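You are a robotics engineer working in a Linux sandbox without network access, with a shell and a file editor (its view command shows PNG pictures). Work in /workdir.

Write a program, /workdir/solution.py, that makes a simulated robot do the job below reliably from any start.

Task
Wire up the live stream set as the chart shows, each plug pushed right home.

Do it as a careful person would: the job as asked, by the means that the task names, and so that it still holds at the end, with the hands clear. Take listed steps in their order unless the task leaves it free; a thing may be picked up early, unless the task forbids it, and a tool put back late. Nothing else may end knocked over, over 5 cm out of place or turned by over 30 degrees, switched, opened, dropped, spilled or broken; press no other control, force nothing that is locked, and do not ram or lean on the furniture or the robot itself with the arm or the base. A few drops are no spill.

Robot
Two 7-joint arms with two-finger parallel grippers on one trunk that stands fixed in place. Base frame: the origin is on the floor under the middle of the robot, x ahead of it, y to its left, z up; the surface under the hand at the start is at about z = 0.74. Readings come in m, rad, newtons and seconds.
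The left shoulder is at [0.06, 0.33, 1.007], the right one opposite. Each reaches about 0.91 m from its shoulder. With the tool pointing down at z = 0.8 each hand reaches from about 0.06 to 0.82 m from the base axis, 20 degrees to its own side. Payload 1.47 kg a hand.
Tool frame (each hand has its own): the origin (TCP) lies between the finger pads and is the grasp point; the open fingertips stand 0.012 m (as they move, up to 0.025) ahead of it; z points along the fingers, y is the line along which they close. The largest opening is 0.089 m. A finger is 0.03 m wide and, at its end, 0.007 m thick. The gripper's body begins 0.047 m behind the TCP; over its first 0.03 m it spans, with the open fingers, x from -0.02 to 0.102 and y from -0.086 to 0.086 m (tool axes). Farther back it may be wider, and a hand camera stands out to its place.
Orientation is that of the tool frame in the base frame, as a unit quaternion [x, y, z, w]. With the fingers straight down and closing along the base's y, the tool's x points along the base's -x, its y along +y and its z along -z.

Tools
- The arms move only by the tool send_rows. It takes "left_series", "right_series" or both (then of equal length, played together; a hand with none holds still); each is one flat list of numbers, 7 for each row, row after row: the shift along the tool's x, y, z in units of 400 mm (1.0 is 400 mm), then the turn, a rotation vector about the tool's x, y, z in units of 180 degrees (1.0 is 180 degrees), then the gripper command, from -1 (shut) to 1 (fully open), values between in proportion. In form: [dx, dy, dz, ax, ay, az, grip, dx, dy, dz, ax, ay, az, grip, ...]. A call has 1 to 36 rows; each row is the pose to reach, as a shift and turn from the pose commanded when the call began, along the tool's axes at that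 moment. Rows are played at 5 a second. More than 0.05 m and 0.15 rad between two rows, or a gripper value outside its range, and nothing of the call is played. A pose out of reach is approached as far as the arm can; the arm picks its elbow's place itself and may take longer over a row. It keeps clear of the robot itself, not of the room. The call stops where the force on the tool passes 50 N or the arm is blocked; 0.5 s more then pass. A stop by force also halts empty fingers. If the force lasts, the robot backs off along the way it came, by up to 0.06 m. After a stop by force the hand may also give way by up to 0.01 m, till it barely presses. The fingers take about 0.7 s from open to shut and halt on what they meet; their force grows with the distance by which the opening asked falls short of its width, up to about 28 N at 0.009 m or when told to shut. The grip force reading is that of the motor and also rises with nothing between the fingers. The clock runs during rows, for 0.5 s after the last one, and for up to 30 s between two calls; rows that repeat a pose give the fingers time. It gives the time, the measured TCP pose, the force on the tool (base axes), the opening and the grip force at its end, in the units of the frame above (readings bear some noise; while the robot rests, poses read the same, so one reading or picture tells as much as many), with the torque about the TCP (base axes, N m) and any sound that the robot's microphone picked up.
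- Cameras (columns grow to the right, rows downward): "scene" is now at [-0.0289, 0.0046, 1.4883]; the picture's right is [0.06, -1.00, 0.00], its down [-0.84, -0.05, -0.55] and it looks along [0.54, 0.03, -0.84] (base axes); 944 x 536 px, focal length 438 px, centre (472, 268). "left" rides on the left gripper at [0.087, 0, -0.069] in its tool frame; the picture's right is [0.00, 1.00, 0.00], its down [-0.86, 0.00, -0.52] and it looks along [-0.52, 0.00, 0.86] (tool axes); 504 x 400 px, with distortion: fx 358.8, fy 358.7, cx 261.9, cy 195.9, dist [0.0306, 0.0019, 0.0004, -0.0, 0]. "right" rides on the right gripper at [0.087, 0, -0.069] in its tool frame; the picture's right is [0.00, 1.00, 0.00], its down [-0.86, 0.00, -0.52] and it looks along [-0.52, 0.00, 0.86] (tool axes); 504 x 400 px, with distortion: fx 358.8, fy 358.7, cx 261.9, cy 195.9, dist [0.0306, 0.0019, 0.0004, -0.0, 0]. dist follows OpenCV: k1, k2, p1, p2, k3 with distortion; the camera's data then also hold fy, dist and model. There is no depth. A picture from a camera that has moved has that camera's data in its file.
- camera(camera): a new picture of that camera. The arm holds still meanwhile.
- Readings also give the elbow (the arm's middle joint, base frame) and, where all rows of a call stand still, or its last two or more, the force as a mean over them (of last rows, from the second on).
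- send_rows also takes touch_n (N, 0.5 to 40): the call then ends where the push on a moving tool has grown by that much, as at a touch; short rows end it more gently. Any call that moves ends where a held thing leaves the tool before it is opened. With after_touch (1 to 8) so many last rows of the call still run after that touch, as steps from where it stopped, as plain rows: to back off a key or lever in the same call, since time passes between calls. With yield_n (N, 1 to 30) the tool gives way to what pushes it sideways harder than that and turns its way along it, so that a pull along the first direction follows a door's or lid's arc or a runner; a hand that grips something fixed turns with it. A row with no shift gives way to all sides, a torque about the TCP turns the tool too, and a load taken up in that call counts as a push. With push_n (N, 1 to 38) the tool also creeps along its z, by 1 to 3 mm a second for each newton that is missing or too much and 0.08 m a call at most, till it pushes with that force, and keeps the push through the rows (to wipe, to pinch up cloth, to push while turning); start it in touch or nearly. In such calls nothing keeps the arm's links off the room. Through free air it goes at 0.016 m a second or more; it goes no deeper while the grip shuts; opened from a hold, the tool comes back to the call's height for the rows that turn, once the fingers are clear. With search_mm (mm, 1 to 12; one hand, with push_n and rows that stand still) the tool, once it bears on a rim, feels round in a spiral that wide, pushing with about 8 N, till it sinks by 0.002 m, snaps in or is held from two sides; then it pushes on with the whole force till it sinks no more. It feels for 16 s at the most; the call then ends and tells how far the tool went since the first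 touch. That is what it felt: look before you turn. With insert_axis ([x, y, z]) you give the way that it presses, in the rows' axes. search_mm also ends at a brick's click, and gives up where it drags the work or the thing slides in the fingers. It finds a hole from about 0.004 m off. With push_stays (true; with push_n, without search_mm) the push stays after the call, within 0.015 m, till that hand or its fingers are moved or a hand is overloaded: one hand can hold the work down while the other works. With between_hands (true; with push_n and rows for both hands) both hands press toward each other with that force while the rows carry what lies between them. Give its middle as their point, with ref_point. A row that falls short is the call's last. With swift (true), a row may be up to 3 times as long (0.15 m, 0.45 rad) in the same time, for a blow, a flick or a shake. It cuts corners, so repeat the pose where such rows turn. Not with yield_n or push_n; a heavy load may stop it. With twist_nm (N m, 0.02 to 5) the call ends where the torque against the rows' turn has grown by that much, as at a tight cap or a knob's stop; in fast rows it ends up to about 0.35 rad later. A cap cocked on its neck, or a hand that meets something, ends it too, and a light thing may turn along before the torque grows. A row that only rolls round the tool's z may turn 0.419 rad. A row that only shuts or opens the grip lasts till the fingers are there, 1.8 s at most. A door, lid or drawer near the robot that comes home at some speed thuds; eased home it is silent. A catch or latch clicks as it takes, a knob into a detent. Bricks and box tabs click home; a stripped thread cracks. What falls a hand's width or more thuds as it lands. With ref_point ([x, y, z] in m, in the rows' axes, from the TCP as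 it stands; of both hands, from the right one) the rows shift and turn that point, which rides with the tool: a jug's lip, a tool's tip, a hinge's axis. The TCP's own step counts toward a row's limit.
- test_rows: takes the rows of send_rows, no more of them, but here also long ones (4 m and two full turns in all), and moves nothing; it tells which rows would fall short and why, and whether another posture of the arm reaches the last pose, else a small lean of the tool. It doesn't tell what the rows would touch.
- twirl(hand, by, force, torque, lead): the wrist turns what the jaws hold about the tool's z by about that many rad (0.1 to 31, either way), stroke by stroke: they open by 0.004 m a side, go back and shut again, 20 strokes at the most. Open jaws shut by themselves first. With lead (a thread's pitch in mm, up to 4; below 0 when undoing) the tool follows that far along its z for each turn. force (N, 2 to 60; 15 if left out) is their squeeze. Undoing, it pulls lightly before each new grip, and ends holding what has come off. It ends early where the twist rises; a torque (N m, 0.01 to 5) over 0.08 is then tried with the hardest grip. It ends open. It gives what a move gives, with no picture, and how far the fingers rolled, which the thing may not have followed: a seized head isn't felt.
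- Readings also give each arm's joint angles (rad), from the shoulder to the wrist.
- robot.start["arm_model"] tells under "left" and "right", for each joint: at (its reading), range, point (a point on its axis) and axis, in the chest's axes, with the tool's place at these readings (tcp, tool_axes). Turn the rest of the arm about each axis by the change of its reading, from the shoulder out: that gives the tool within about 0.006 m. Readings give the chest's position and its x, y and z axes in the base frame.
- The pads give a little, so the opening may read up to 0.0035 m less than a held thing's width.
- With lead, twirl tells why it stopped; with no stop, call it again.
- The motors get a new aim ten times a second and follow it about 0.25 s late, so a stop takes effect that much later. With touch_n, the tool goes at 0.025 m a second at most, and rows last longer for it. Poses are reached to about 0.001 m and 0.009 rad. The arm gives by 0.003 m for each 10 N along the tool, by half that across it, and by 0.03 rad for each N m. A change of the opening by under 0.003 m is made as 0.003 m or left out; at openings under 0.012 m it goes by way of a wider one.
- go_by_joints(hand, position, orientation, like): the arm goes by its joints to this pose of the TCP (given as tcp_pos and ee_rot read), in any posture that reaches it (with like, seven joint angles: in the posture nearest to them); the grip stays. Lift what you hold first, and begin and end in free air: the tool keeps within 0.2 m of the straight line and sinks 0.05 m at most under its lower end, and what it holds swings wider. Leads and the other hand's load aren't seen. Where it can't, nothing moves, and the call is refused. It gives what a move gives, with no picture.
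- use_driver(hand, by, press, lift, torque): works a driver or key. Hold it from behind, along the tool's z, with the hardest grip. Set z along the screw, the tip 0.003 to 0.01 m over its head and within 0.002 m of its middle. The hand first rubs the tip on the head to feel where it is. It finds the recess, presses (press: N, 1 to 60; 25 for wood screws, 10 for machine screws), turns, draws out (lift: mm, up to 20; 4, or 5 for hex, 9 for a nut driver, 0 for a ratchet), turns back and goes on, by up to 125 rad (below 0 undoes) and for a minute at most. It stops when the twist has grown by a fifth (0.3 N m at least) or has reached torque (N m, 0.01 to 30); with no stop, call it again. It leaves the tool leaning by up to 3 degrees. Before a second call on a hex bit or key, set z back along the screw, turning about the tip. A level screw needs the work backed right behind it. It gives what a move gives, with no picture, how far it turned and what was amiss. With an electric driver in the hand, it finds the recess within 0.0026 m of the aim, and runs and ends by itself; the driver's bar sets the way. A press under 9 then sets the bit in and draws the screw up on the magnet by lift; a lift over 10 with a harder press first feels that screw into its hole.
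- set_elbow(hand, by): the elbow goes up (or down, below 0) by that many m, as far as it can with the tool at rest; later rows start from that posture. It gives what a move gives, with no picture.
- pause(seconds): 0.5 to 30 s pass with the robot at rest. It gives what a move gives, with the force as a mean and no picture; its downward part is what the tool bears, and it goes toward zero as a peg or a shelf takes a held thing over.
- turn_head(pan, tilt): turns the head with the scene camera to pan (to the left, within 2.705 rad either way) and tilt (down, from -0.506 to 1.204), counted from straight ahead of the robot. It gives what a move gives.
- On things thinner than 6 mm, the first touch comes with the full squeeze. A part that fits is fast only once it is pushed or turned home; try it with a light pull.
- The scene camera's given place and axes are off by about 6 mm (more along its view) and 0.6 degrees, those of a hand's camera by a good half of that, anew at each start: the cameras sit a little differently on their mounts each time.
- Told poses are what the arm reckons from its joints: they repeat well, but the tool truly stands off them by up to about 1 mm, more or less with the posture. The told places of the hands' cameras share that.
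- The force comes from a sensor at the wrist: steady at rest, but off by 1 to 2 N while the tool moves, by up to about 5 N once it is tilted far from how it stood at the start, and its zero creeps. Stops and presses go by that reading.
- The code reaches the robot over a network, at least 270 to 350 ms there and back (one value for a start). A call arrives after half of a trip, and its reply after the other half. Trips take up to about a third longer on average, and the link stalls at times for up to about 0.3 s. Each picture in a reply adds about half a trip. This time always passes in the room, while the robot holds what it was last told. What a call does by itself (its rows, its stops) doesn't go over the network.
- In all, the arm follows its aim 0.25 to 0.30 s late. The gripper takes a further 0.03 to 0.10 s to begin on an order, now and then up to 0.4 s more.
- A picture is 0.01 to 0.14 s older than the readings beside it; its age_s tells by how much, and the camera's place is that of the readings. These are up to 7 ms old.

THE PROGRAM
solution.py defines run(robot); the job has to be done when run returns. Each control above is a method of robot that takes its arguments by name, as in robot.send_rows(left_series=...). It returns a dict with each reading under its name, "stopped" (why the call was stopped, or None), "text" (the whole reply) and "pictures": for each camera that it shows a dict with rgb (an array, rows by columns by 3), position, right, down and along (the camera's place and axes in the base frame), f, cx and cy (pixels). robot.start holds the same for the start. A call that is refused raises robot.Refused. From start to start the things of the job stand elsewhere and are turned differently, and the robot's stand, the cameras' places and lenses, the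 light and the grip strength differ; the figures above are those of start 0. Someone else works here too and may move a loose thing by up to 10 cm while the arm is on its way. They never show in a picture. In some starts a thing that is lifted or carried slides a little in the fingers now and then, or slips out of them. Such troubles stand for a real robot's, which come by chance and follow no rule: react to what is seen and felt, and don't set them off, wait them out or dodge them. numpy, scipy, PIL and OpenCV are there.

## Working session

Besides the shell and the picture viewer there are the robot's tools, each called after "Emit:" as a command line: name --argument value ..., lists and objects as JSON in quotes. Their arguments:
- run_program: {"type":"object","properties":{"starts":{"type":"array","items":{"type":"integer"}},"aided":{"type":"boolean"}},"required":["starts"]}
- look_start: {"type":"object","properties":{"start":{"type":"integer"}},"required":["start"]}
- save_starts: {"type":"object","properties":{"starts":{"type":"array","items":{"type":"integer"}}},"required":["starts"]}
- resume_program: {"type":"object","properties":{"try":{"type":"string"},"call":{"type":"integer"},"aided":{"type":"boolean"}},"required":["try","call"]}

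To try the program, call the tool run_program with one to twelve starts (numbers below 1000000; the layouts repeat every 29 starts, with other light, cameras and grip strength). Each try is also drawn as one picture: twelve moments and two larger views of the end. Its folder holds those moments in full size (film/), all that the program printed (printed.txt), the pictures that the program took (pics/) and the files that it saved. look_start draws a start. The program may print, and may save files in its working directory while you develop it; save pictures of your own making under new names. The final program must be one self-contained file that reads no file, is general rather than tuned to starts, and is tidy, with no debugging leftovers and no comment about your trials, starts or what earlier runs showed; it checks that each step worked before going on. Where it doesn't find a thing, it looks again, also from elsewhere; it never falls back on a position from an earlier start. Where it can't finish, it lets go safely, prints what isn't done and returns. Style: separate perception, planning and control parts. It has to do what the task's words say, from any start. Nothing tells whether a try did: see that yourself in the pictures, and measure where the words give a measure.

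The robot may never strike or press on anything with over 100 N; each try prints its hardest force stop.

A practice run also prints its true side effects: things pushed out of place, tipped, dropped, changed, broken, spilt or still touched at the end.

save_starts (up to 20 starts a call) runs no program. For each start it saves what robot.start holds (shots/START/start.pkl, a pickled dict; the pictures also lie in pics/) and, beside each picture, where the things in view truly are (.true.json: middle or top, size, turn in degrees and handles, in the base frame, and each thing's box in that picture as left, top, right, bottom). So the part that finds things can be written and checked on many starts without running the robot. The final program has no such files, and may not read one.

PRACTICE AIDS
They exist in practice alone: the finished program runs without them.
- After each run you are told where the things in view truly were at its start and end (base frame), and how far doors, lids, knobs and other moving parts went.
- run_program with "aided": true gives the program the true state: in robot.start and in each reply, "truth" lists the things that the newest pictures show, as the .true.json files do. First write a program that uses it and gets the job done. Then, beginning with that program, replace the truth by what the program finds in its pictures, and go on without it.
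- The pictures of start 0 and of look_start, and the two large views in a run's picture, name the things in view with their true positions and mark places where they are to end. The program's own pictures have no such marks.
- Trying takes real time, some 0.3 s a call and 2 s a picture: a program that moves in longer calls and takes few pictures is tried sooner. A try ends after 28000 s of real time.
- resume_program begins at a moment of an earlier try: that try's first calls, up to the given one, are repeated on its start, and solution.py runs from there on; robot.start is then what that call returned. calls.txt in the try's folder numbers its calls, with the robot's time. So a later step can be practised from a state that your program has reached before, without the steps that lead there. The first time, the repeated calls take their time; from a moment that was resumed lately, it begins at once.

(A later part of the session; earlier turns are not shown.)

Emit:
run_program --starts '[206,207,211,214,216,224,225,228,229]'

```text
start 206: the program ran to its end; ended at 832 s after 392 calls; force stops 0; side effects: none; picture: runs/039_start206/film.png
truly, at the start (base frame, m): purple lead middle [0.381, 0.274, 0.743]; purple plug middle [0.511, 0.32, 0.747], turned -94.0 degrees; purple plug middle [0.504, 0.212, 0.747], turned -94.0 degrees; red lead middle [0.399, 0.124, 0.743]; red plug middle [0.507, 0.169, 0.745], turned -105.0 degrees; red plug middle [0.519, 0.054, 0.745], turned -95.0 degrees; green lead middle [0.402, 0.107, 0.744]; green plug middle [0.538, 0.097, 0.746], turned -116.0 degrees; green plug middle [0.478, 0.007, 0.746], turned -117.0 degrees; blue lead middle [0.403, -0.09, 0.743]; blue plug middle [0.52, -0.036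, 0.745], turned -91.0 degrees; blue plug middle [0.519, -0.144, 0.745], turned -91.0 degrees; yellow lead middle [0.323, -0.295, 0.743]; yellow plug middle [0.452, -0.303, 0.746], turned -118.0 degrees; yellow plug middle [0.401, -0.398, 0.746], turned -118.0 degrees; ring light middle [0.651, -0.41, 0.929], turned -95.0 degrees
truly, at the end (base frame, m): purple lead middle [0.478, 0.273, 0.756]; purple plug middle [0.613, 0.31, 0.774], turned -103.0 degrees; purple plug middle [0.588, 0.195, 0.774], turned -95.0 degrees; red lead middle [0.521, 0.04, 0.759]; red plug middle [0.572, 0.108, 0.774], turned -94.0 degrees; red plug middle [0.62, -0.026, 0.774], turned -93.0 degrees; green lead middle [0.52, -0.086, 0.761]; green plug middle [0.573, 0.064, 0.774], turned -94.0 degrees; green plug middle [0.651, -0.214, 0.774], turned -87.0 degrees; blue lead middle [0.527, -0.176, 0.756]; blue plug middle [0.619, -0.073, 0.774], turned -90.0 degrees; blue plug middle [0.651, -0.262, 0.774], turned -86.0 degrees; yellow lead middle [0.503, -0.249, 0.756]; yellow plug middle [0.619, -0.119, 0.774], turned -90.0 degrees; yellow plug middle [0.571, -0.402, 0.775], turned -96.0 degrees; ring light middle [0.651, -0.41, 0.929], turned -95.0 degrees
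Taking it up anew: the plug had to be laid out first

start 207: the program ran to its end; ended at 1004 s after 466 calls; force stops 0; side effects: none; picture: runs/039_start207/film.png
truly, at the start (base frame, m): purple lead middle [0.328, 0.192, 0.743]; purple plug middle [0.454, 0.248, 0.747], turned -89.0 degrees; purple plug middle [0.456, 0.14, 0.747], turned -89.0 degrees; red lead middle [0.415, -0.085, 0.744]; red plug middle [0.472, 0.016, 0.745], turned -64.0 degrees; red plug middle [0.559, -0.073, 0.745], turned -65.0 degrees; green lead middle [0.35, -0.103, 0.743]; green plug middle [0.473, -0.057, 0.746], turned -92.0 degrees; green plug middle [0.465, -0.165, 0.746], turned -94.0 degrees; blue lead middle [0.414, -0.246, 0.743]; blue plug middle [0.534, -0.201, 0.745], turned -95.0 degrees; blue plug middle [0.526, -0.309, 0.745], turned -95.0 degrees; yellow lead middle [0.377, -0.369, 0.743]; yellow plug middle [0.506, -0.372, 0.746], turned -116.0 degrees; yellow plug middle [0.459, -0.469, 0.746], turned -116.0 degrees; ring light middle [0.658, -0.45, 0.929], turned -91.0 degrees
truly, at the end (base frame, m): purple lead middle [0.501, 0.189, 0.757]; purple plug middle [0.62, 0.262, 0.774], turned -60.0 degrees; purple plug middle [0.625, 0.158, 0.774], turned -98.0 degrees; red lead middle [0.488, 0.011, 0.754]; red plug middle [0.605, 0.072, 0.773], turned -98.0 degrees; red plug middle [0.595, -0.068, 0.774], turned -91.0 degrees; green lead middle [0.498, -0.097, 0.76]; green plug middle [0.603, 0.028, 0.774], turned -99.0 degrees; green plug middle [0.576, -0.254, 0.774], turned -96.0 degrees; blue lead middle [0.472, -0.199, 0.755]; blue plug middle [0.595, -0.114, 0.774], turned -89.0 degrees; blue plug middle [0.568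, -0.302, 0.773], turned -95.0 degrees; yellow lead middle [0.494, -0.302, 0.76]; yellow plug middle [0.596, -0.161, 0.774], turned -88.0 degrees; yellow plug middle [0.578, -0.448, 0.774], turned -91.0 degrees; ring light middle [0.658, -0.45, 0.929], turned -91.0 degrees
Taking it up anew: the plug had to be laid out first

start 211: the program ran to its end; ended at 815 s after 373 calls; force stops 0; side effects: none; picture: runs/039_start211/film.png
truly, at the start (base frame, m): purple lead middle [0.418, 0.126, 0.744]; purple plug middle [0.544, 0.19, 0.747], turned -81.0 degrees; purple plug middle [0.547, 0.085, 0.747], turned -87.0 degrees; red lead middle [0.474, 0.189, 0.743]; red plug middle [0.588, 0.248, 0.745], turned -88.0 degrees; red plug middle [0.591, 0.14, 0.745], turned -88.0 degrees; green lead middle [0.432, -0.057, 0.743]; green plug middle [0.547, -0.003, 0.746], turned -93.0 degrees; green plug middle [0.554, -0.112, 0.746], turned -90.0 degrees; blue lead middle [0.399, -0.092, 0.743]; blue plug middle [0.523, -0.049, 0.745], turned -92.0 degrees; blue plug middle [0.507, -0.155, 0.745], turned -99.0 degrees; yellow lead middle [0.4, -0.307, 0.743]; yellow plug middle [0.485, -0.21, 0.746], turned -66.0 degrees; yellow plug middle [0.529, -0.308, 0.746], turned -66.0 degrees; mixer middle [0.719, 0.131, 0.779], turned -88.0 degrees
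truly, at the end (base frame, m): purple lead middle [0.552, 0.214, 0.758]; purple plug middle [0.669, 0.312, 0.774], turned -92.0 degrees; purple plug middle [0.655, 0.192, 0.774], turned -86.0 degrees; red lead middle [0.567, 0.062, 0.757]; red plug middle [0.652, 0.105, 0.774], turned -89.0 degrees; red plug middle [0.698, -0.021, 0.774], turned -93.0 degrees; green lead middle [0.551, -0.076, 0.755]; green plug middle [0.658, 0.06, 0.774], turned -86.0 degrees; green plug middle [0.64, -0.212, 0.774], turned -87.0 degrees; blue lead middle [0.561, -0.152, 0.757]; blue plug middle [0.697, -0.067, 0.774], turned -91.0 degrees; blue plug middle [0.638, -0.26, 0.774], turned -88.0 degrees; yellow lead middle [0.572, -0.243, 0.756]; yellow plug middle [0.698, -0.114, 0.774], turned -90.0 degrees; yellow plug middle [0.625, -0.395, 0.774], turned -91.0 degrees; ring light middle [0.705, -0.395, 0.929], turned -90.0 degrees

start 214: the program ran to its end; ended at 942 s after 436 calls; force stops 0; side effects: none; picture: runs/039_start214/film.png
truly, at the start (base frame, m): purple lead middle [0.403, 0.353, 0.743]; purple plug middle [0.51, 0.441, 0.747], turned -74.0 degrees; purple plug middle [0.541, 0.337, 0.747], turned -74.0 degrees; red lead middle [0.437, 0.217, 0.742]; red plug middle [0.552, 0.255, 0.745], turned -90.0 degrees; red plug middle [0.552, 0.147, 0.745], turned -90.0 degrees; green lead middle [0.372, 0.058, 0.743]; green plug middle [0.459, 0.145, 0.746], turned -80.0 degrees; green plug middle [0.509, 0.045, 0.746], turned -68.0 degrees; blue lead middle [0.357, 0.029, 0.743]; blue plug middle [0.471, 0.095, 0.745], turned -82.0 degrees; blue plug middle [0.474, -0.008, 0.745], turned -82.0 degrees; yellow lead middle [0.308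, -0.213, 0.742]; yellow plug middle [0.418, -0.146, 0.746], turned -83.0 degrees; yellow plug middle [0.43, -0.252, 0.746], turned -83.0 degrees; ring light middle [0.641, -0.259, 0.929], turned -100.0 degrees
truly, at the end (base frame, m): purple lead middle [0.48, 0.393, 0.756]; purple plug middle [0.61, 0.463, 0.774], turned -80.0 degrees; purple plug middle [0.598, 0.346, 0.774], turned -82.0 degrees; red lead middle [0.488, 0.2, 0.755]; red plug middle [0.602, 0.258, 0.773], turned -82.0 degrees; red plug middle [0.601, 0.13, 0.773], turned -86.0 degrees; green lead middle [0.541, 0.067, 0.764]; green plug middle [0.613, 0.215, 0.774], turned -81.0 degrees; green plug middle [0.668, -0.051, 0.774], turned -85.0 degrees; blue lead middle [0.529, -0.025, 0.756]; blue plug middle [0.603, 0.085, 0.774], turned -88.0 degrees; blue plug middle [0.667, -0.098, 0.774], turned -89.0 degrees; yellow lead middle [0.49, -0.091, 0.755]; yellow plug middle [0.605, 0.039, 0.774], turned -87.0 degrees; yellow plug middle [0.563, -0.243, 0.774], turned -101.0 degrees; microphone middle [0.672, 0.474, 0.863], turned -80.0 degrees
Taking it up anew: the push was stopped
Taking it up anew: the plug had to be laid out first
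Taking it up anew: the plug had to be laid out first

start 216: the program ran to its end; ended at 851 s after 402 calls; force stops 0; side effects: none; picture: runs/039_start216/film.png
truly, at the start (base frame, m): purple lead middle [0.483, 0.246, 0.744]; purple plug middle [0.618, 0.272, 0.747], turned -102.0 degrees; purple plug middle [0.596, 0.167, 0.747], turned -102.0 degrees; red lead middle [0.504, 0.192, 0.743]; red plug middle [0.63, 0.212, 0.745], turned -106.0 degrees; red plug middle [0.6, 0.108, 0.745], turned -106.0 degrees; green lead middle [0.485, 0.035, 0.743]; green plug middle [0.613, 0.061, 0.746], turned -103.0 degrees; green plug middle [0.589, -0.044, 0.746], turned -103.0 degrees; blue lead middle [0.476, -0.175, 0.743]; blue plug middle [0.592, -0.121, 0.745], turned -90.0 degrees; blue plug middle [0.593, -0.229, 0.745], turned -90.0 degrees; yellow lead middle [0.48, -0.235, 0.743]; yellow plug middle [0.591, -0.171, 0.746], turned -85.0 degrees; yellow plug middle [0.601, -0.278, 0.746], turned -85.0 degrees
truly, at the end (base frame, m): purple lead middle [0.571, 0.291, 0.756]; purple plug middle [0.683, 0.365, 0.774], turned -73.0 degrees; purple plug middle [0.705, 0.257, 0.774], turned -86.0 degrees; red lead middle [0.57, 0.116, 0.755]; red plug middle [0.703, 0.169, 0.774], turned -86.0 degrees; red plug middle [0.66, 0.035, 0.773], turned -97.0 degrees; green lead middle [0.602, -0.005, 0.763]; green plug middle [0.71, 0.126, 0.774], turned -88.0 degrees; green plug middle [0.691, -0.147, 0.774], turned -93.0 degrees; blue lead middle [0.561, -0.104, 0.755]; blue plug middle [0.655, -0.011, 0.774], turned -94.0 degrees; blue plug middle [0.685, -0.195, 0.773], turned -94.0 degrees; yellow lead middle [0.566, -0.191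, 0.758]; yellow plug middle [0.652, -0.057, 0.774], turned -96.0 degrees; yellow plug middle [0.661, -0.343, 0.774], turned -100.0 degrees
Taking it up anew: the plug had to be laid out first
Taking it up anew: the plug had to be laid out first

start 224: the program ran to its end; ended at 848 s after 391 calls; force stops 0; side effects: none; picture: runs/039_start224/film.png
truly, at the start (base frame, m): purple lead middle [0.428, 0.257, 0.743]; purple plug middle [0.55, 0.321, 0.747], turned -86.0 degrees; purple plug middle [0.559, 0.213, 0.747], turned -85.0 degrees; red lead middle [0.431, 0.226, 0.744]; red plug middle [0.558, 0.27, 0.745], turned -96.0 degrees; red plug middle [0.534, 0.16, 0.745], turned -88.0 degrees; green lead middle [0.52, -0.052, 0.743]; green plug middle [0.617, 0.036, 0.746], turned -72.0 degrees; green plug middle [0.65, -0.067, 0.746], turned -72.0 degrees; blue lead middle [0.401, -0.129, 0.743]; blue plug middle [0.483, -0.048, 0.745], turned -61.0 degrees; blue plug middle [0.536, -0.142, 0.745], turned -61.0 degrees; yellow lead middle [0.34, -0.232, 0.741]; yellow plug middle [0.461, -0.189, 0.746], turned -95.0 degrees; yellow plug middle [0.452, -0.295, 0.746], turned -95.0 degrees; mixer middle [0.704, 0.237, 0.779], turned -90.0 degrees
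truly, at the end (base frame, m): purple lead middle [0.529, 0.346, 0.756]; purple plug middle [0.67, 0.395, 0.774], turned -80.0 degrees; purple plug middle [0.638, 0.304, 0.774], turned -91.0 degrees; red lead middle [0.544, 0.136, 0.756]; red plug middle [0.628, 0.217, 0.774], turned -91.0 degrees; red plug middle [0.683, 0.08, 0.773], turned -90.0 degrees; green lead middle [0.572, 0.025, 0.756]; green plug middle [0.632, 0.172, 0.774], turned -90.0 degrees; green plug middle [0.699, -0.099, 0.774], turned -86.0 degrees; blue lead middle [0.583, -0.047, 0.756]; blue plug middle [0.685, 0.033, 0.774], turned -87.0 degrees; blue plug middle [0.698, -0.146, 0.773], turned -89.0 degrees; yellow lead middle [0.566, -0.145, 0.756]; yellow plug middle [0.688, -0.013, 0.774], turned -87.0 degrees; yellow plug middle [0.625, -0.295, 0.774], turned -90.0 degrees
Taking it up anew: the plug has slid in the fingers
Taking it up anew: the plug has slid in the fingers

start 225: the program ran to its end; ended at 1738 s after 811 calls; force stops 0; side effects: none; picture: runs/039_start225/film.png
truly, at the start (base frame, m): purple lead middle [0.529, 0.284, 0.743]; purple plug middle [0.651, 0.349, 0.747], turned -85.0 degrees; purple plug middle [0.66, 0.241, 0.747], turned -85.0 degrees; red lead middle [0.531, 0.104, 0.743]; red plug middle [0.658, 0.121, 0.745], turned -107.0 degrees; red plug middle [0.626, 0.018, 0.745], turned -107.0 degrees; green lead middle [0.448, -0.096, 0.743]; green plug middle [0.535, 0.002, 0.746], turned -66.0 degrees; green plug middle [0.579, -0.096, 0.746], turned -66.0 degrees; blue lead middle [0.483, -0.219, 0.743]; blue plug middle [0.588, -0.145, 0.745], turned -80.0 degrees; blue plug middle [0.607, -0.252, 0.745],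 turned -80.0 degrees; yellow lead middle [0.436, -0.388, 0.743]; yellow plug middle [0.516, -0.287, 0.746], turned -63.0 degrees; yellow plug middle [0.565, -0.383, 0.746], turned -63.0 degrees
truly, at the end (base frame, m): purple lead middle [0.575, 0.292, 0.756]; purple plug middle [0.715, 0.315, 0.774], turned -92.0 degrees; purple plug middle [0.685, 0.234, 0.774], turned -97.0 degrees; red lead middle [0.567, 0.074, 0.755]; red plug middle [0.666, 0.147, 0.773], turned -94.0 degrees; red plug middle [0.691, -0.013, 0.773], turned -103.0 degrees; green lead middle [0.569, -0.049, 0.757]; green plug middle [0.659, 0.103, 0.774], turned -94.0 degrees; green plug middle [0.65, -0.208, 0.774], turned -93.0 degrees; blue lead middle [0.557, -0.14, 0.755]; blue plug middle [0.68, -0.058, 0.774], turned -102.0 degrees; blue plug middle [0.645, -0.256, 0.774], turned -93.0 degrees; yellow lead middle [0.583, -0.244, 0.762]; yellow plug middle [0.67, -0.103, 0.774], turned -102.0 degrees; yellow plug middle [0.675, -0.395, 0.774], turned -91.0 degrees
Taking it up anew: the push was stopped
Taking it up anew: the plug had to be laid out first
Taking it up anew: the plug had to be laid out first
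Taking it up anew: the plug had to be laid out first
Taking it up anew: the socket isn't where it was seen
Taking it up anew: the plug had to be laid out first
Taking it up anew: the plug had to be laid out first
Taking it up anew: the plug had to be laid out first
Taking it up anew: the plug had to be laid out first
Taking it up anew: the plug had to be laid out first
Taking it up anew: the plug had to be laid out first
Taking it up anew: the plug had to be laid out first
Taking it up anew: the plug had to be laid out first
Taking it up anew: the plug had to be laid out first
Not done: green lead to mixer LIVE

start 228: the program ran to its end; ended at 938 s after 430 calls; force stops 0; side effects: none; picture: runs/039_start228/film.png
truly, at the start (base frame, m): purple lead middle [0.391, 0.295, 0.743]; purple plug middle [0.521, 0.343, 0.747], turned -93.0 degrees; purple plug middle [0.515, 0.235, 0.747], turned -93.0 degrees; red lead middle [0.439, 0.085, 0.743]; red plug middle [0.562, 0.122, 0.745], turned -98.0 degrees; red plug middle [0.546, 0.015, 0.745], turned -98.0 degrees; green lead middle [0.386, -0.045, 0.743]; green plug middle [0.473, 0.053, 0.746], turned -65.0 degrees; green plug middle [0.517, -0.046, 0.746], turned -66.0 degrees; blue lead middle [0.452, -0.198, 0.743]; blue plug middle [0.57, -0.149, 0.745], turned -93.0 degrees; blue plug middle [0.565, -0.257, 0.745], turned -93.0 degrees; yellow lead middle [0.332, -0.285, 0.741]; yellow plug middle [0.449, -0.231, 0.747], turned -89.0 degrees; yellow plug middle [0.45, -0.338, 0.746], turned -90.0 degrees
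truly, at the end (base frame, m): purple lead middle [0.528, 0.271, 0.756]; purple plug middle [0.641, 0.343, 0.774], turned -62.0 degrees; purple plug middle [0.656, 0.251, 0.774], turned -97.0 degrees; red lead middle [0.515, 0.109, 0.755]; red plug middle [0.637, 0.164, 0.773], turned -95.0 degrees; red plug middle [0.618, 0.026, 0.773], turned -98.0 degrees; green lead middle [0.537, -0.017, 0.764]; green plug middle [0.635, 0.121, 0.774], turned -97.0 degrees; green plug middle [0.627, -0.161, 0.774], turned -86.0 degrees; blue lead middle [0.51, -0.118, 0.754]; blue plug middle [0.613, -0.022, 0.774], turned -93.0 degrees; blue plug middle [0.625, -0.208, 0.773], turned -90.0 degrees; yellow lead middle [0.524, -0.203, 0.758]; yellow plug middle [0.61, -0.067, 0.774], turned -96.0 degrees; yellow plug middle [0.625, -0.344, 0.774], turned -91.0 degrees
Taking it up anew: the plug had to be laid out first
Taking it up anew: the fingers came down on something
Taking it up anew: the plug had to be laid out first

start 229: the program ran to its end; ended at 862 s after 402 calls; force stops 0; side effects: none; picture: runs/039_start229/film.png
truly, at the start (base frame, m): purple lead middle [0.513, 0.267, 0.743]; purple plug middle [0.611, 0.364, 0.747], turned -69.0 degrees; purple plug middle [0.651, 0.263, 0.747], turned -69.0 degrees; red lead middle [0.476, 0.197, 0.743]; red plug middle [0.561, 0.293, 0.745], turned -66.0 degrees; red plug middle [0.604, 0.193, 0.745], turned -66.0 degrees; green lead middle [0.372, 0.122, 0.738]; green plug middle [0.491, 0.181, 0.746], turned -88.0 degrees; green plug middle [0.491, 0.074, 0.746], turned -86.0 degrees; blue lead middle [0.453, -0.113, 0.743]; blue plug middle [0.552, -0.031, 0.745], turned -76.0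 degrees; blue plug middle [0.58, -0.136, 0.745], turned -76.0 degrees; yellow lead middle [0.529, -0.345, 0.743]; yellow plug middle [0.646, -0.291, 0.746], turned -90.0 degrees; yellow plug middle [0.646, -0.399, 0.746], turned -90.0 degrees; ring light middle [0.755, -0.345, 0.929], turned -90.0 degrees
truly, at the end (base frame, m): purple lead middle [0.612, 0.303, 0.756]; purple plug middle [0.76, 0.361, 0.774], turned -77.0 degrees; purple plug middle [0.71, 0.25, 0.774], turned -84.0 degrees; red lead middle [0.587, 0.098, 0.756]; red plug middle [0.712, 0.162, 0.774], turned -84.0 degrees; red plug middle [0.688, 0.033, 0.774], turned -89.0 degrees; green lead middle [0.613, -0.016, 0.761]; green plug middle [0.721, 0.119, 0.774], turned -83.0 degrees; green plug middle [0.708, -0.148, 0.774], turned -87.0 degrees; blue lead middle [0.588, -0.114, 0.754]; blue plug middle [0.688, -0.014, 0.773], turned -86.0 degrees; blue plug middle [0.707, -0.196, 0.773], turned -87.0 degrees; yellow lead middle [0.59, -0.2, 0.757]; yellow plug middle [0.69, -0.059, 0.774], turned -88.0 degrees; yellow plug middle [0.675, -0.345, 0.774], turned -91.0 degrees
```

```bash
cd /workdir; python3 dev/sum.py 39; grep -v '^      ' runs/039_start225/log.txt | grep -n 'NEXT\|SETBACK\|inspect\|gap fit\|grasp' | cut -c1-220 | tail -120
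```

```text
== 039_start206 Taking it up anew: the plug had to be laid out first
    651 SETBACK ['red lead to mixer POWER'] the plug had to be laid out first
    snaps 10 gaps [0.0, 0.1, 0.9, 0.3, -0.0, -0.0, 0.1, 0.7, -0.0, 0.1] minfit 0.67
    moved {'mic': (3, 1.3), 'mix': (4, 0.3), 'cha': (2, 0.3), 'pho': (2, -0.2), 'rin': (1, -0.1)}
== 039_start207 Taking it up anew: the plug had to be laid out first
    659   hold green lead to phone dock AUDIO left roll 0.45 spot [32.5, 45.0] z [0.   0.91 0.42] cam [-0.5  -0.37  0.
    792 SETBACK ['green lead to mixer LIVE'] the plug had to be laid out first
    snaps 10 gaps [-0.0, -0.0, -0.4, -0.1, 0.2, 0.2, 0.0, 0.4, 0.1, 0.3] minfit 0.66
    moved {'cha': (3, -1.2), 'pho': (14, -2.0), 'mic': (1, 0.3), 'mix': (5, 0.9), 'rin': (0, 0.0)}
== 039_start211 
    snaps 10 gaps [1.0, -0.1, 0.1, 0.3, 0.1, -0.1, 0.0, -0.2, 0.2, -0.1] minfit 0.67
    moved {'mix': (8, 1.5), 'mic': (1, 0.7), 'cha': (5, -0.8), 'pho': (4, 0.6), 'rin': (1, 0.1)}
== 039_start214 Taking it up anew: the push was stopped
Taking it up anew: the plug had to be laid out first
Taking it up anew: the plug had to be laid out first
   ! 299       . r 316.8 [660.7, -101.8  [('the right forearm leant on something, up to 5 N', '')]
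   ! 304       . r 320.4 [662.5, -101.9  [('stopped', 'stopped in row 11 (right hand): the arm was blocked; the commanded pose is now the measured one'), ('the right forearm leant on something, up to 15 N', ''), ('stopped in row 11 (right h
    306 SETBACK ['blue lead to phone dock POWER'] the push was stopped
   ! 308       . r 324.7 [662.2, -102.3  [('the right forearm leant on something, up to 5 N', '')]
    625 SETBACK ['green lead to mixer LIVE'] the plug had to be laid out first
    719 SETBACK ['green lead to phone dock AUDIO'] the plug had to be laid out first
    snaps 10 gaps [0.4, -0.3, 0.2, 1.5, 0.8, 0.4, -0.1, 0.2, 0.1, -0.1] minfit 0.66
    moved {'pho': (4, 0.0), 'mic': (2, 0.4), 'mix': (3, 0.0), 'cha': (10, -1.7), 'rin': (2, -1.1)}
== 039_start216 Taking it up anew: the plug had to be laid out first
Taking it up anew: the plug had to be laid out first
    562 SETBACK ['yellow lead to charger LAMP'] the plug had to be laid out first
    659 SETBACK ['green lead to mixer LIVE'] the plug had to be laid out first
    snaps 10 gaps [-0.3, 0.1, 0.2, 0.5, 0.0, 0.0, -0.6, -0.1, 0.2, 0.5] minfit 0.67
    moved {'mic': (2, 0.6), 'mix': (5, 1.7), 'cha': (2, -0.5), 'pho': (3, -1.1), 'rin': (1, 0.1)}
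== 039_start224 Taking it up anew: the plug has slid in the fingers
Taking it up anew: the plug has slid in the fingers
    563 SETBACK ['purple lead to microphone OUT'] the plug has slid in the fingers
    605 SETBACK ['red lead to mixer POWER'] the plug has slid in the fingers
    snaps 10 gaps [-0.3, 0.1, 0.9, 0.4, 0.1, -0.1, 0.3, -0.2, 0.8, -0.1] minfit 0.67
    moved {'mic': (1, 0.3), 'mix': (2, -0.5), 'cha': (10, 0.6), 'pho': (2, 0.2), 'rin': (0, -0.1)}
== 039_start225 Taking it up anew: the push was stopped
Taking it up anew: the plug had to be laid out first
Taking it up anew: the plug had to be laid out first
Taking it up anew: the plug had to be laid out first
Taking it up anew: the socket isn't where it was seen
Taking it up anew: the plug had to be laid out first
Taking it up anew: the plug had to be laid out first
Taking it up anew: the plug had to be laid out first
Taking it up anew: the plug had to be laid out first
Taking it up anew: the plug had to be laid out first
Taking it up anew: the plug had to be laid out first
Taking it up anew: the plug had to be laid out first
Taking it up anew: the plug had to be laid out first
Taking it up anew: the plug had to be laid out first
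Not done: green lead to mixer LIVE
    247   hold red lead to charger SOUND right roll -0.0 spot [27.5, -19.1] z [-0.49 -0.59  0.64] cam [-0.83  0.55 -0.
   ! 687       . l 762.0 [698.4, 65.7,   [('stopped', 'stopped in row 24 (left hand): the held thing left the tool; the commanded pose is now the measured one'), ('stopped in row 24 (left hand)', 'the held thing left the tool; the commanded
    688 SETBACK ['green lead to mixer LIVE'] the push was stopped
    741 SETBACK ['green lead to mixer LIVE'] the plug had to be laid out first
    804 SETBACK ['green lead to mixer LIVE'] the plug had to be laid out first
    850 SETBACK ['green lead to mixer LIVE'] the plug had to be laid out first
    897 SETBACK ['green lead to mixer LIVE'] the socket isn't where it was seen
    952 SETBACK ['green lead to mixer LIVE'] the plug had to be laid out first
    998 SETBACK ['green lead to mixer LIVE'] the plug had to be laid out first
    1043 SETBACK ['green lead to mixer LIVE'] the plug had to be laid out first
    1089 SETBACK ['green lead to mixer LIVE'] the plug had to be laid out first
    1135 SETBACK ['green lead to mixer LIVE'] the plug had to be laid out first
    1181 SETBACK ['green lead to mixer LIVE'] the plug had to be laid out first
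    1227 SETBACK ['green lead to mixer LIVE'] the plug had to be laid out first
    1273 SETBACK ['green lead to mixer LIVE'] the plug had to be laid out first
    1319 SETBACK ['green lead to mixer LIVE'] the plug had to be laid out first
    snaps 9 gaps [-0.0, 0.1, 0.5, 0.3, -0.0, 0.2, 0.2, 0.2, -0.0] minfit 0.66
    moved {'mic': (18, -10.1), 'mix': (52, -7.7), 'cha': (10, 0.0), 'pho': (4, 0.8), 'rin': (1, -0.1)}
== 039_start228 Taking it up anew: the plug had to be laid out first
Taking it up anew: the fingers came down on something
Taking it up anew: the plug had to be laid out first
    576 SETBACK ['yellow lead to charger LAMP'] the plug had to be laid out first
    604 SETBACK ['yellow lead to charger LAMP'] the fingers came down on something
    707 SETBACK ['green lead to phone dock AUDIO'] the plug had to be laid out first
    snaps 10 gaps [-0.3, 0.1, 0.5, 0.4, 0.8, 0.3, -0.0, -0.1, 0.5, 0.2] minfit 0.66
    moved {'mic': (2, 0.3), 'mix': (5, 0.3), 'cha': (2, -0.7), 'pho': (1, -0.2), 'rin': (0, -0.2)}
== 039_start229 
    453   hold green lead to phone dock AUDIO left roll 0.45 spot [32.5, 45.0] z [-0.31  0.85  0.42] cam [-0.42 -0.52 
    snaps 10 gaps [-0.2, -0.3, 0.1, 0.2, 0.4, -0.3, 0.2, 0.1, 0.1, 0.1] minfit 0.67
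    moved {'pho': (8, 0.3), 'mic': (4, 0.2), 'mix': (1, 0.4), 'cha': (3, 0.1), 'rin': (0, -0.2)}
29:NEXT purple lead to mixer MIC
32:  grasp purple lead to mixer MIC left firm cost 1.0 open 25.0 angles [5.0, -0.0, 0.0] hold [20.0, -0.0, -19.0] place None
40:  gap fit 0.57 [-3.6, -0.8, -0.1] [-0.3, -0.6, -0.2]
43:  gap fit 0.47 [0.8, -0.4, -0.0] [-0.1, 0.0, 0.3]
64:NEXT purple lead to microphone OUT
67:  grasp purple lead to microphone OUT left firm cost 1.0 open 25.0 angles [13.1, 0.0, 0.0] hold [20.0, 0.0, -19.0] place None
75:  gap fit 0.44 [-10.2, -0.9, -0.1] [0.0, 1.3, -0.4]
78:  gap fit 0.47 [-6.1, -1.0, -0.1] [-0.1, 2.2, -0.5]
81:  gap fit 0.42 [-3.1, -0.5, -0.1] [-0.0, 2.8, 0.2]
84:  gap fit 0.42 [0.1, -1.0, -0.1] [-0.0, 1.3, -0.6]
103:NEXT red lead to charger SOUND
107:  grasp red lead to charger SOUND left firm cost 1.0 open 28.0 angles [-17.0, -8.0, 0.0] hold [19.8, -0.0, -26.3] place None
117:  gap fit 0.55 [-3.1, -0.5, -0.1] [0.1, -1.0, -0.2]
120:  gap fit 0.53 [-0.8, -0.7, -0.0] [0.0, -0.7, -0.1]
124:  gap fit 0.54 [2.5, -1.4, -0.1] [-0.3, -1.3, -0.8]
129:  gap fit 0.48 [3.6, -1.1, -0.0] [-0.2, -0.6, -0.9]
147:NEXT red lead to mixer POWER
150:  grasp red lead to mixer POWER left firm cost 1.0 open 24.0 angles [-12.6, 0.0, 0.0] hold [20.0, -0.0, -21.7] place None
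158:  gap fit 0.55 [-4.6, -0.2, -0.0] [0.3, -0.4, 0.0]
161:  gap fit 0.53 [-3.6, -0.6, -0.1] [0.4, -1.1, -0.3]
165:  gap fit 0.55 [-1.9, -0.8, -0.1] [0.0, -0.8, 0.1]
168:  gap fit 0.48 [-0.6, -0.8, -0.1] [0.7, -0.8, -0.1]
184:NEXT blue lead to charger PHONE
188:  grasp blue lead to charger PHONE right firm cost 1.0 open 28.0 angles [9.8, 0.0, 0.0] hold [20.0, 0.0, -21.4] place None
200:  gap fit 0.55 [-1.6, -0.5, -0.1] [-0.5, -2.7, -0.6]
203:  gap fit 0.48 [2.7, -0.4, -0.0] [-0.9, -3.8, -0.9]
218:NEXT blue lead to phone dock POWER
221:  grasp blue lead to phone dock POWER right firm cost 1.0 open 24.0 angles [-40.0, -0.0, 0.0] hold [20.0, 0.0, -21.7] place None
229:  gap fit 0.39 [-3.8, -0.5, -0.1] [0.7, 1.0, -0.5]
232:  gap fit 0.4 [-2.4, -0.4, -0.1] [0.6, 0.8, -0.6]
235:  gap fit 0.4 [-1.4, -0.3, -0.1] [0.8, 0.6, -0.3]
239:  gap fit 0.4 [0.8, -0.2, -0.1] [0.6, 0.9, -0.5]
252:NEXT green lead to phone dock AUDIO
255:  grasp green lead to phone dock AUDIO right firm cost 1.0 open 22.0 angles [24.0, 0.0, 0.0] hold [20.0, 0.0, -20.5] place None
263:  gap fit 0.39 [1.2, -0.1, -0.0] [0.0, -0.3, 0.6]
275:NEXT yellow lead to charger LAMP
278:  grasp yellow lead to charger LAMP right firm cost 1.0 open 23.0 angles [26.9, 0.0, 0.0] hold [20.0, -0.0, -20.0] place None
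286:  gap fit 0.44 [-2.6, -0.2, 0.0] [0.0, 0.8, 0.1]
290:  gap fit 0.44 [1.0, 1.3, 0.0] [0.2, 1.1, 2.3]
301:NEXT yellow lead to ring light POWER
304:  grasp yellow lead to ring light POWER right firm cost 1.0 open 23.0 angles [-64.4, -0.0, 0.0] hold [20.0, 0.0, -20.0] place None
312:  gap fit 0.43 [-4.0, 0.9, -0.1] [0.1, 1.9, 0.9]
315:  gap fit 0.46 [-2.7, 1.0, -0.1] [0.1, 2.1, 0.6]
318:  gap fit 0.37 [1.2, 2.0, -0.0] [0.1, -0.4, 2.3]
327:NEXT green lead to mixer LIVE
330:  grasp green lead to mixer LIVE left firm cost 5.0 open 33.7 angles [60.9, -8.0, 0.0] hold [25.7, 0.0, -26.2] place None
338:SETBACK ['green lead to mixer LIVE'] the push was stopped
346:NEXT green lead to mixer LIVE
349:  grasp green lead to mixer LIVE left LOOSE cost 6.7 open 17.0 angles [8.3, 0.0, 0.0] hold [54.1, 0.0, -19.0] place [629.9, 62.7, 746.0]
353:SETBACK ['green lead to mixer LIVE'] the plug had to be laid out first
361:NEXT green lead to mixer LIVE
364:  grasp green lead to mixer LIVE left LOOSE cost 10.8 open 17.0 angles [189.0, 0.0, 0.0] hold [-54.2, 0.0, -19.0] place [629.9, 62.7, 746.0]
368:SETBACK ['green lead to mixer LIVE'] the plug had to be laid out first
376:NEXT green lead to mixer LIVE
379:  grasp green lead to mixer LIVE left LOOSE cost 6.7 open 17.0 angles [6.0, 0.0, 0.0] hold [53.9, 0.0, -19.0] place [629.9, 62.7, 746.0]
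383:SETBACK ['green lead to mixer LIVE'] the plug had to be laid out first
391:NEXT green lead to mixer LIVE
394:  grasp green lead to mixer LIVE left firm cost 3.8 open 27.5 angles [8.7, 6.9, 0.0] hold [25.1, 0.0, -25.2] place None
401:SETBACK ['green lead to mixer LIVE'] the socket isn't where it was seen
412:NEXT green lead to mixer LIVE
415:  grasp green lead to mixer LIVE left LOOSE cost 8.7 open 17.0 angles [0.0, 0.0, 0.0] hold [59.8, 0.0, -19.0] place [617.5, 93.9, 746.0]
419:SETBACK ['green lead to mixer LIVE'] the plug had to be laid out first
427:NEXT green lead to mixer LIVE
430:  grasp green lead to mixer LIVE left LOOSE cost 7.9 open 17.0 angles [-1.5, 0.0, 0.0] hold [60.8, 0.0, -19.0] place [617.5, 93.9, 746.0]
434:SETBACK ['green lead to mixer LIVE'] the plug had to be laid out first
442:NEXT green lead to mixer LIVE
445:  grasp green lead to mixer LIVE left LOOSE cost 7.8 open 17.0 angles [-1.5, 0.0, 0.0] hold [60.4, 0.0, -19.0] place [617.5, 93.9, 746.0]
449:SETBACK ['green lead to mixer LIVE'] the plug had to be laid out first
457:NEXT green lead to mixer LIVE
460:  grasp green lead to mixer LIVE left LOOSE cost 8.4 open 17.0 angles [0.0, 0.0, 0.0] hold [60.8, 0.0, -19.0] place [617.5, 93.9, 746.0]
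464:SETBACK ['green lead to mixer LIVE'] the plug had to be laid out first
472:NEXT green lead to mixer LIVE
475:  grasp green lead to mixer LIVE left LOOSE cost 7.8 open 17.0 angles [-3.0, 0.0, 0.0] hold [60.3, 0.0, -19.0] place [617.5, 93.9, 746.0]
479:SETBACK ['green lead to mixer LIVE'] the plug had to be laid out first
487:NEXT green lead to mixer LIVE
490:  grasp green lead to mixer LIVE left LOOSE cost 7.8 open 17.0 angles [0.0, 0.0, 0.0] hold [60.2, 0.0, -19.0] place [617.5, 93.9, 746.0]
494:SETBACK ['green lead to mixer LIVE'] the plug had to be laid out first
502:NEXT green lead to mixer LIVE
505:  grasp green lead to mixer LIVE left LOOSE cost 8.4 open 17.0 angles [0.0, 0.0, 0.0] hold [60.9, 0.0, -19.0] place [617.5, 93.9, 746.0]
509:SETBACK ['green lead to mixer LIVE'] the plug had to be laid out first
517:NEXT green lead to mixer LIVE
520:  grasp green lead to mixer LIVE left LOOSE cost 7.9 open 17.0 angles [-3.1, 0.0, 0.0] hold [60.9, 0.0, -19.0] place [617.5, 93.9, 746.0]
524:SETBACK ['green lead to mixer LIVE'] the plug had to be laid out first
532:NEXT green lead to mixer LIVE
535:  grasp green lead to mixer LIVE left LOOSE cost 8.2 open 17.0 angles [-3.2, 0.0, 0.0] hold [59.7, 0.0, -19.0] place [617.5, 93.9, 746.0]
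539:SETBACK ['green lead to mixer LIVE'] the plug had to be laid out first
545:inspect purple lead to microphone OUT (721.2, 314.1, -2.4) (722.3, 314.4, -2.3)
546:  gap fit 0.69 [0.0, -0.2, 0.0] [0.1, 1.2, 0.1]
547:inspect purple lead to mixer MIC (683.0, 171.5, -8.0) (684.3, 167.8, -6.5)
548:  gap fit 0.67 [-0.1, -0.4, -0.0] [0.0, 2.0, -0.2]
549:inspect red lead to mixer POWER (684.3, 167.8, -6.5) (684.1, 167.7, -7.0)
550:  gap fit 0.7 [-0.5, -0.5, -0.0] [0.1, 0.6, 2.9]
551:inspect red lead to charger SOUND (697.1, -57.4, -16.0) (696.8, -61.2, -13.9)
552:  gap fit 0.66 [-0.3, -0.1, -0.0] [0.0, -0.9, 0.6]
553:inspect blue lead to charger PHONE (696.8, -61.2, -13.9) (696.9, -61.1, -13.9)
554:  gap fit 0.67 [0.0, -0.2, -0.0] [0.0, 0.2, 1.5]
555:inspect yellow lead to charger LAMP (696.9, -61.1, -13.9) (696.4, -61.4, -14.0)
556:  gap fit 0.71 [-0.2, -0.1, 0.0] [0.0, -0.1, 1.5]
557:inspect green lead to phone dock AUDIO (662.7, -232.0, -0.7) (662.1, -232.4, -1.7)
558:  gap fit 0.71 [-0.2, -0.2, -0.0] [0.0, 2.2, -0.8]
559:inspect blue lead to phone dock POWER (662.1, -232.4, -1.7) (662.3, -232.1, -1.6)
560:  gap fit 0.68 [-0.2, -0.3, -0.0] [0.1, 0.8, -1.1]
561:inspect yellow lead to ring light POWER (689.8, -393.5, -0.3) (690.7, -394.5, 0.1)
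562:  gap fit 0.73 [0.0, -0.1, -0.0] [-0.0, -0.8, -1.0]
```

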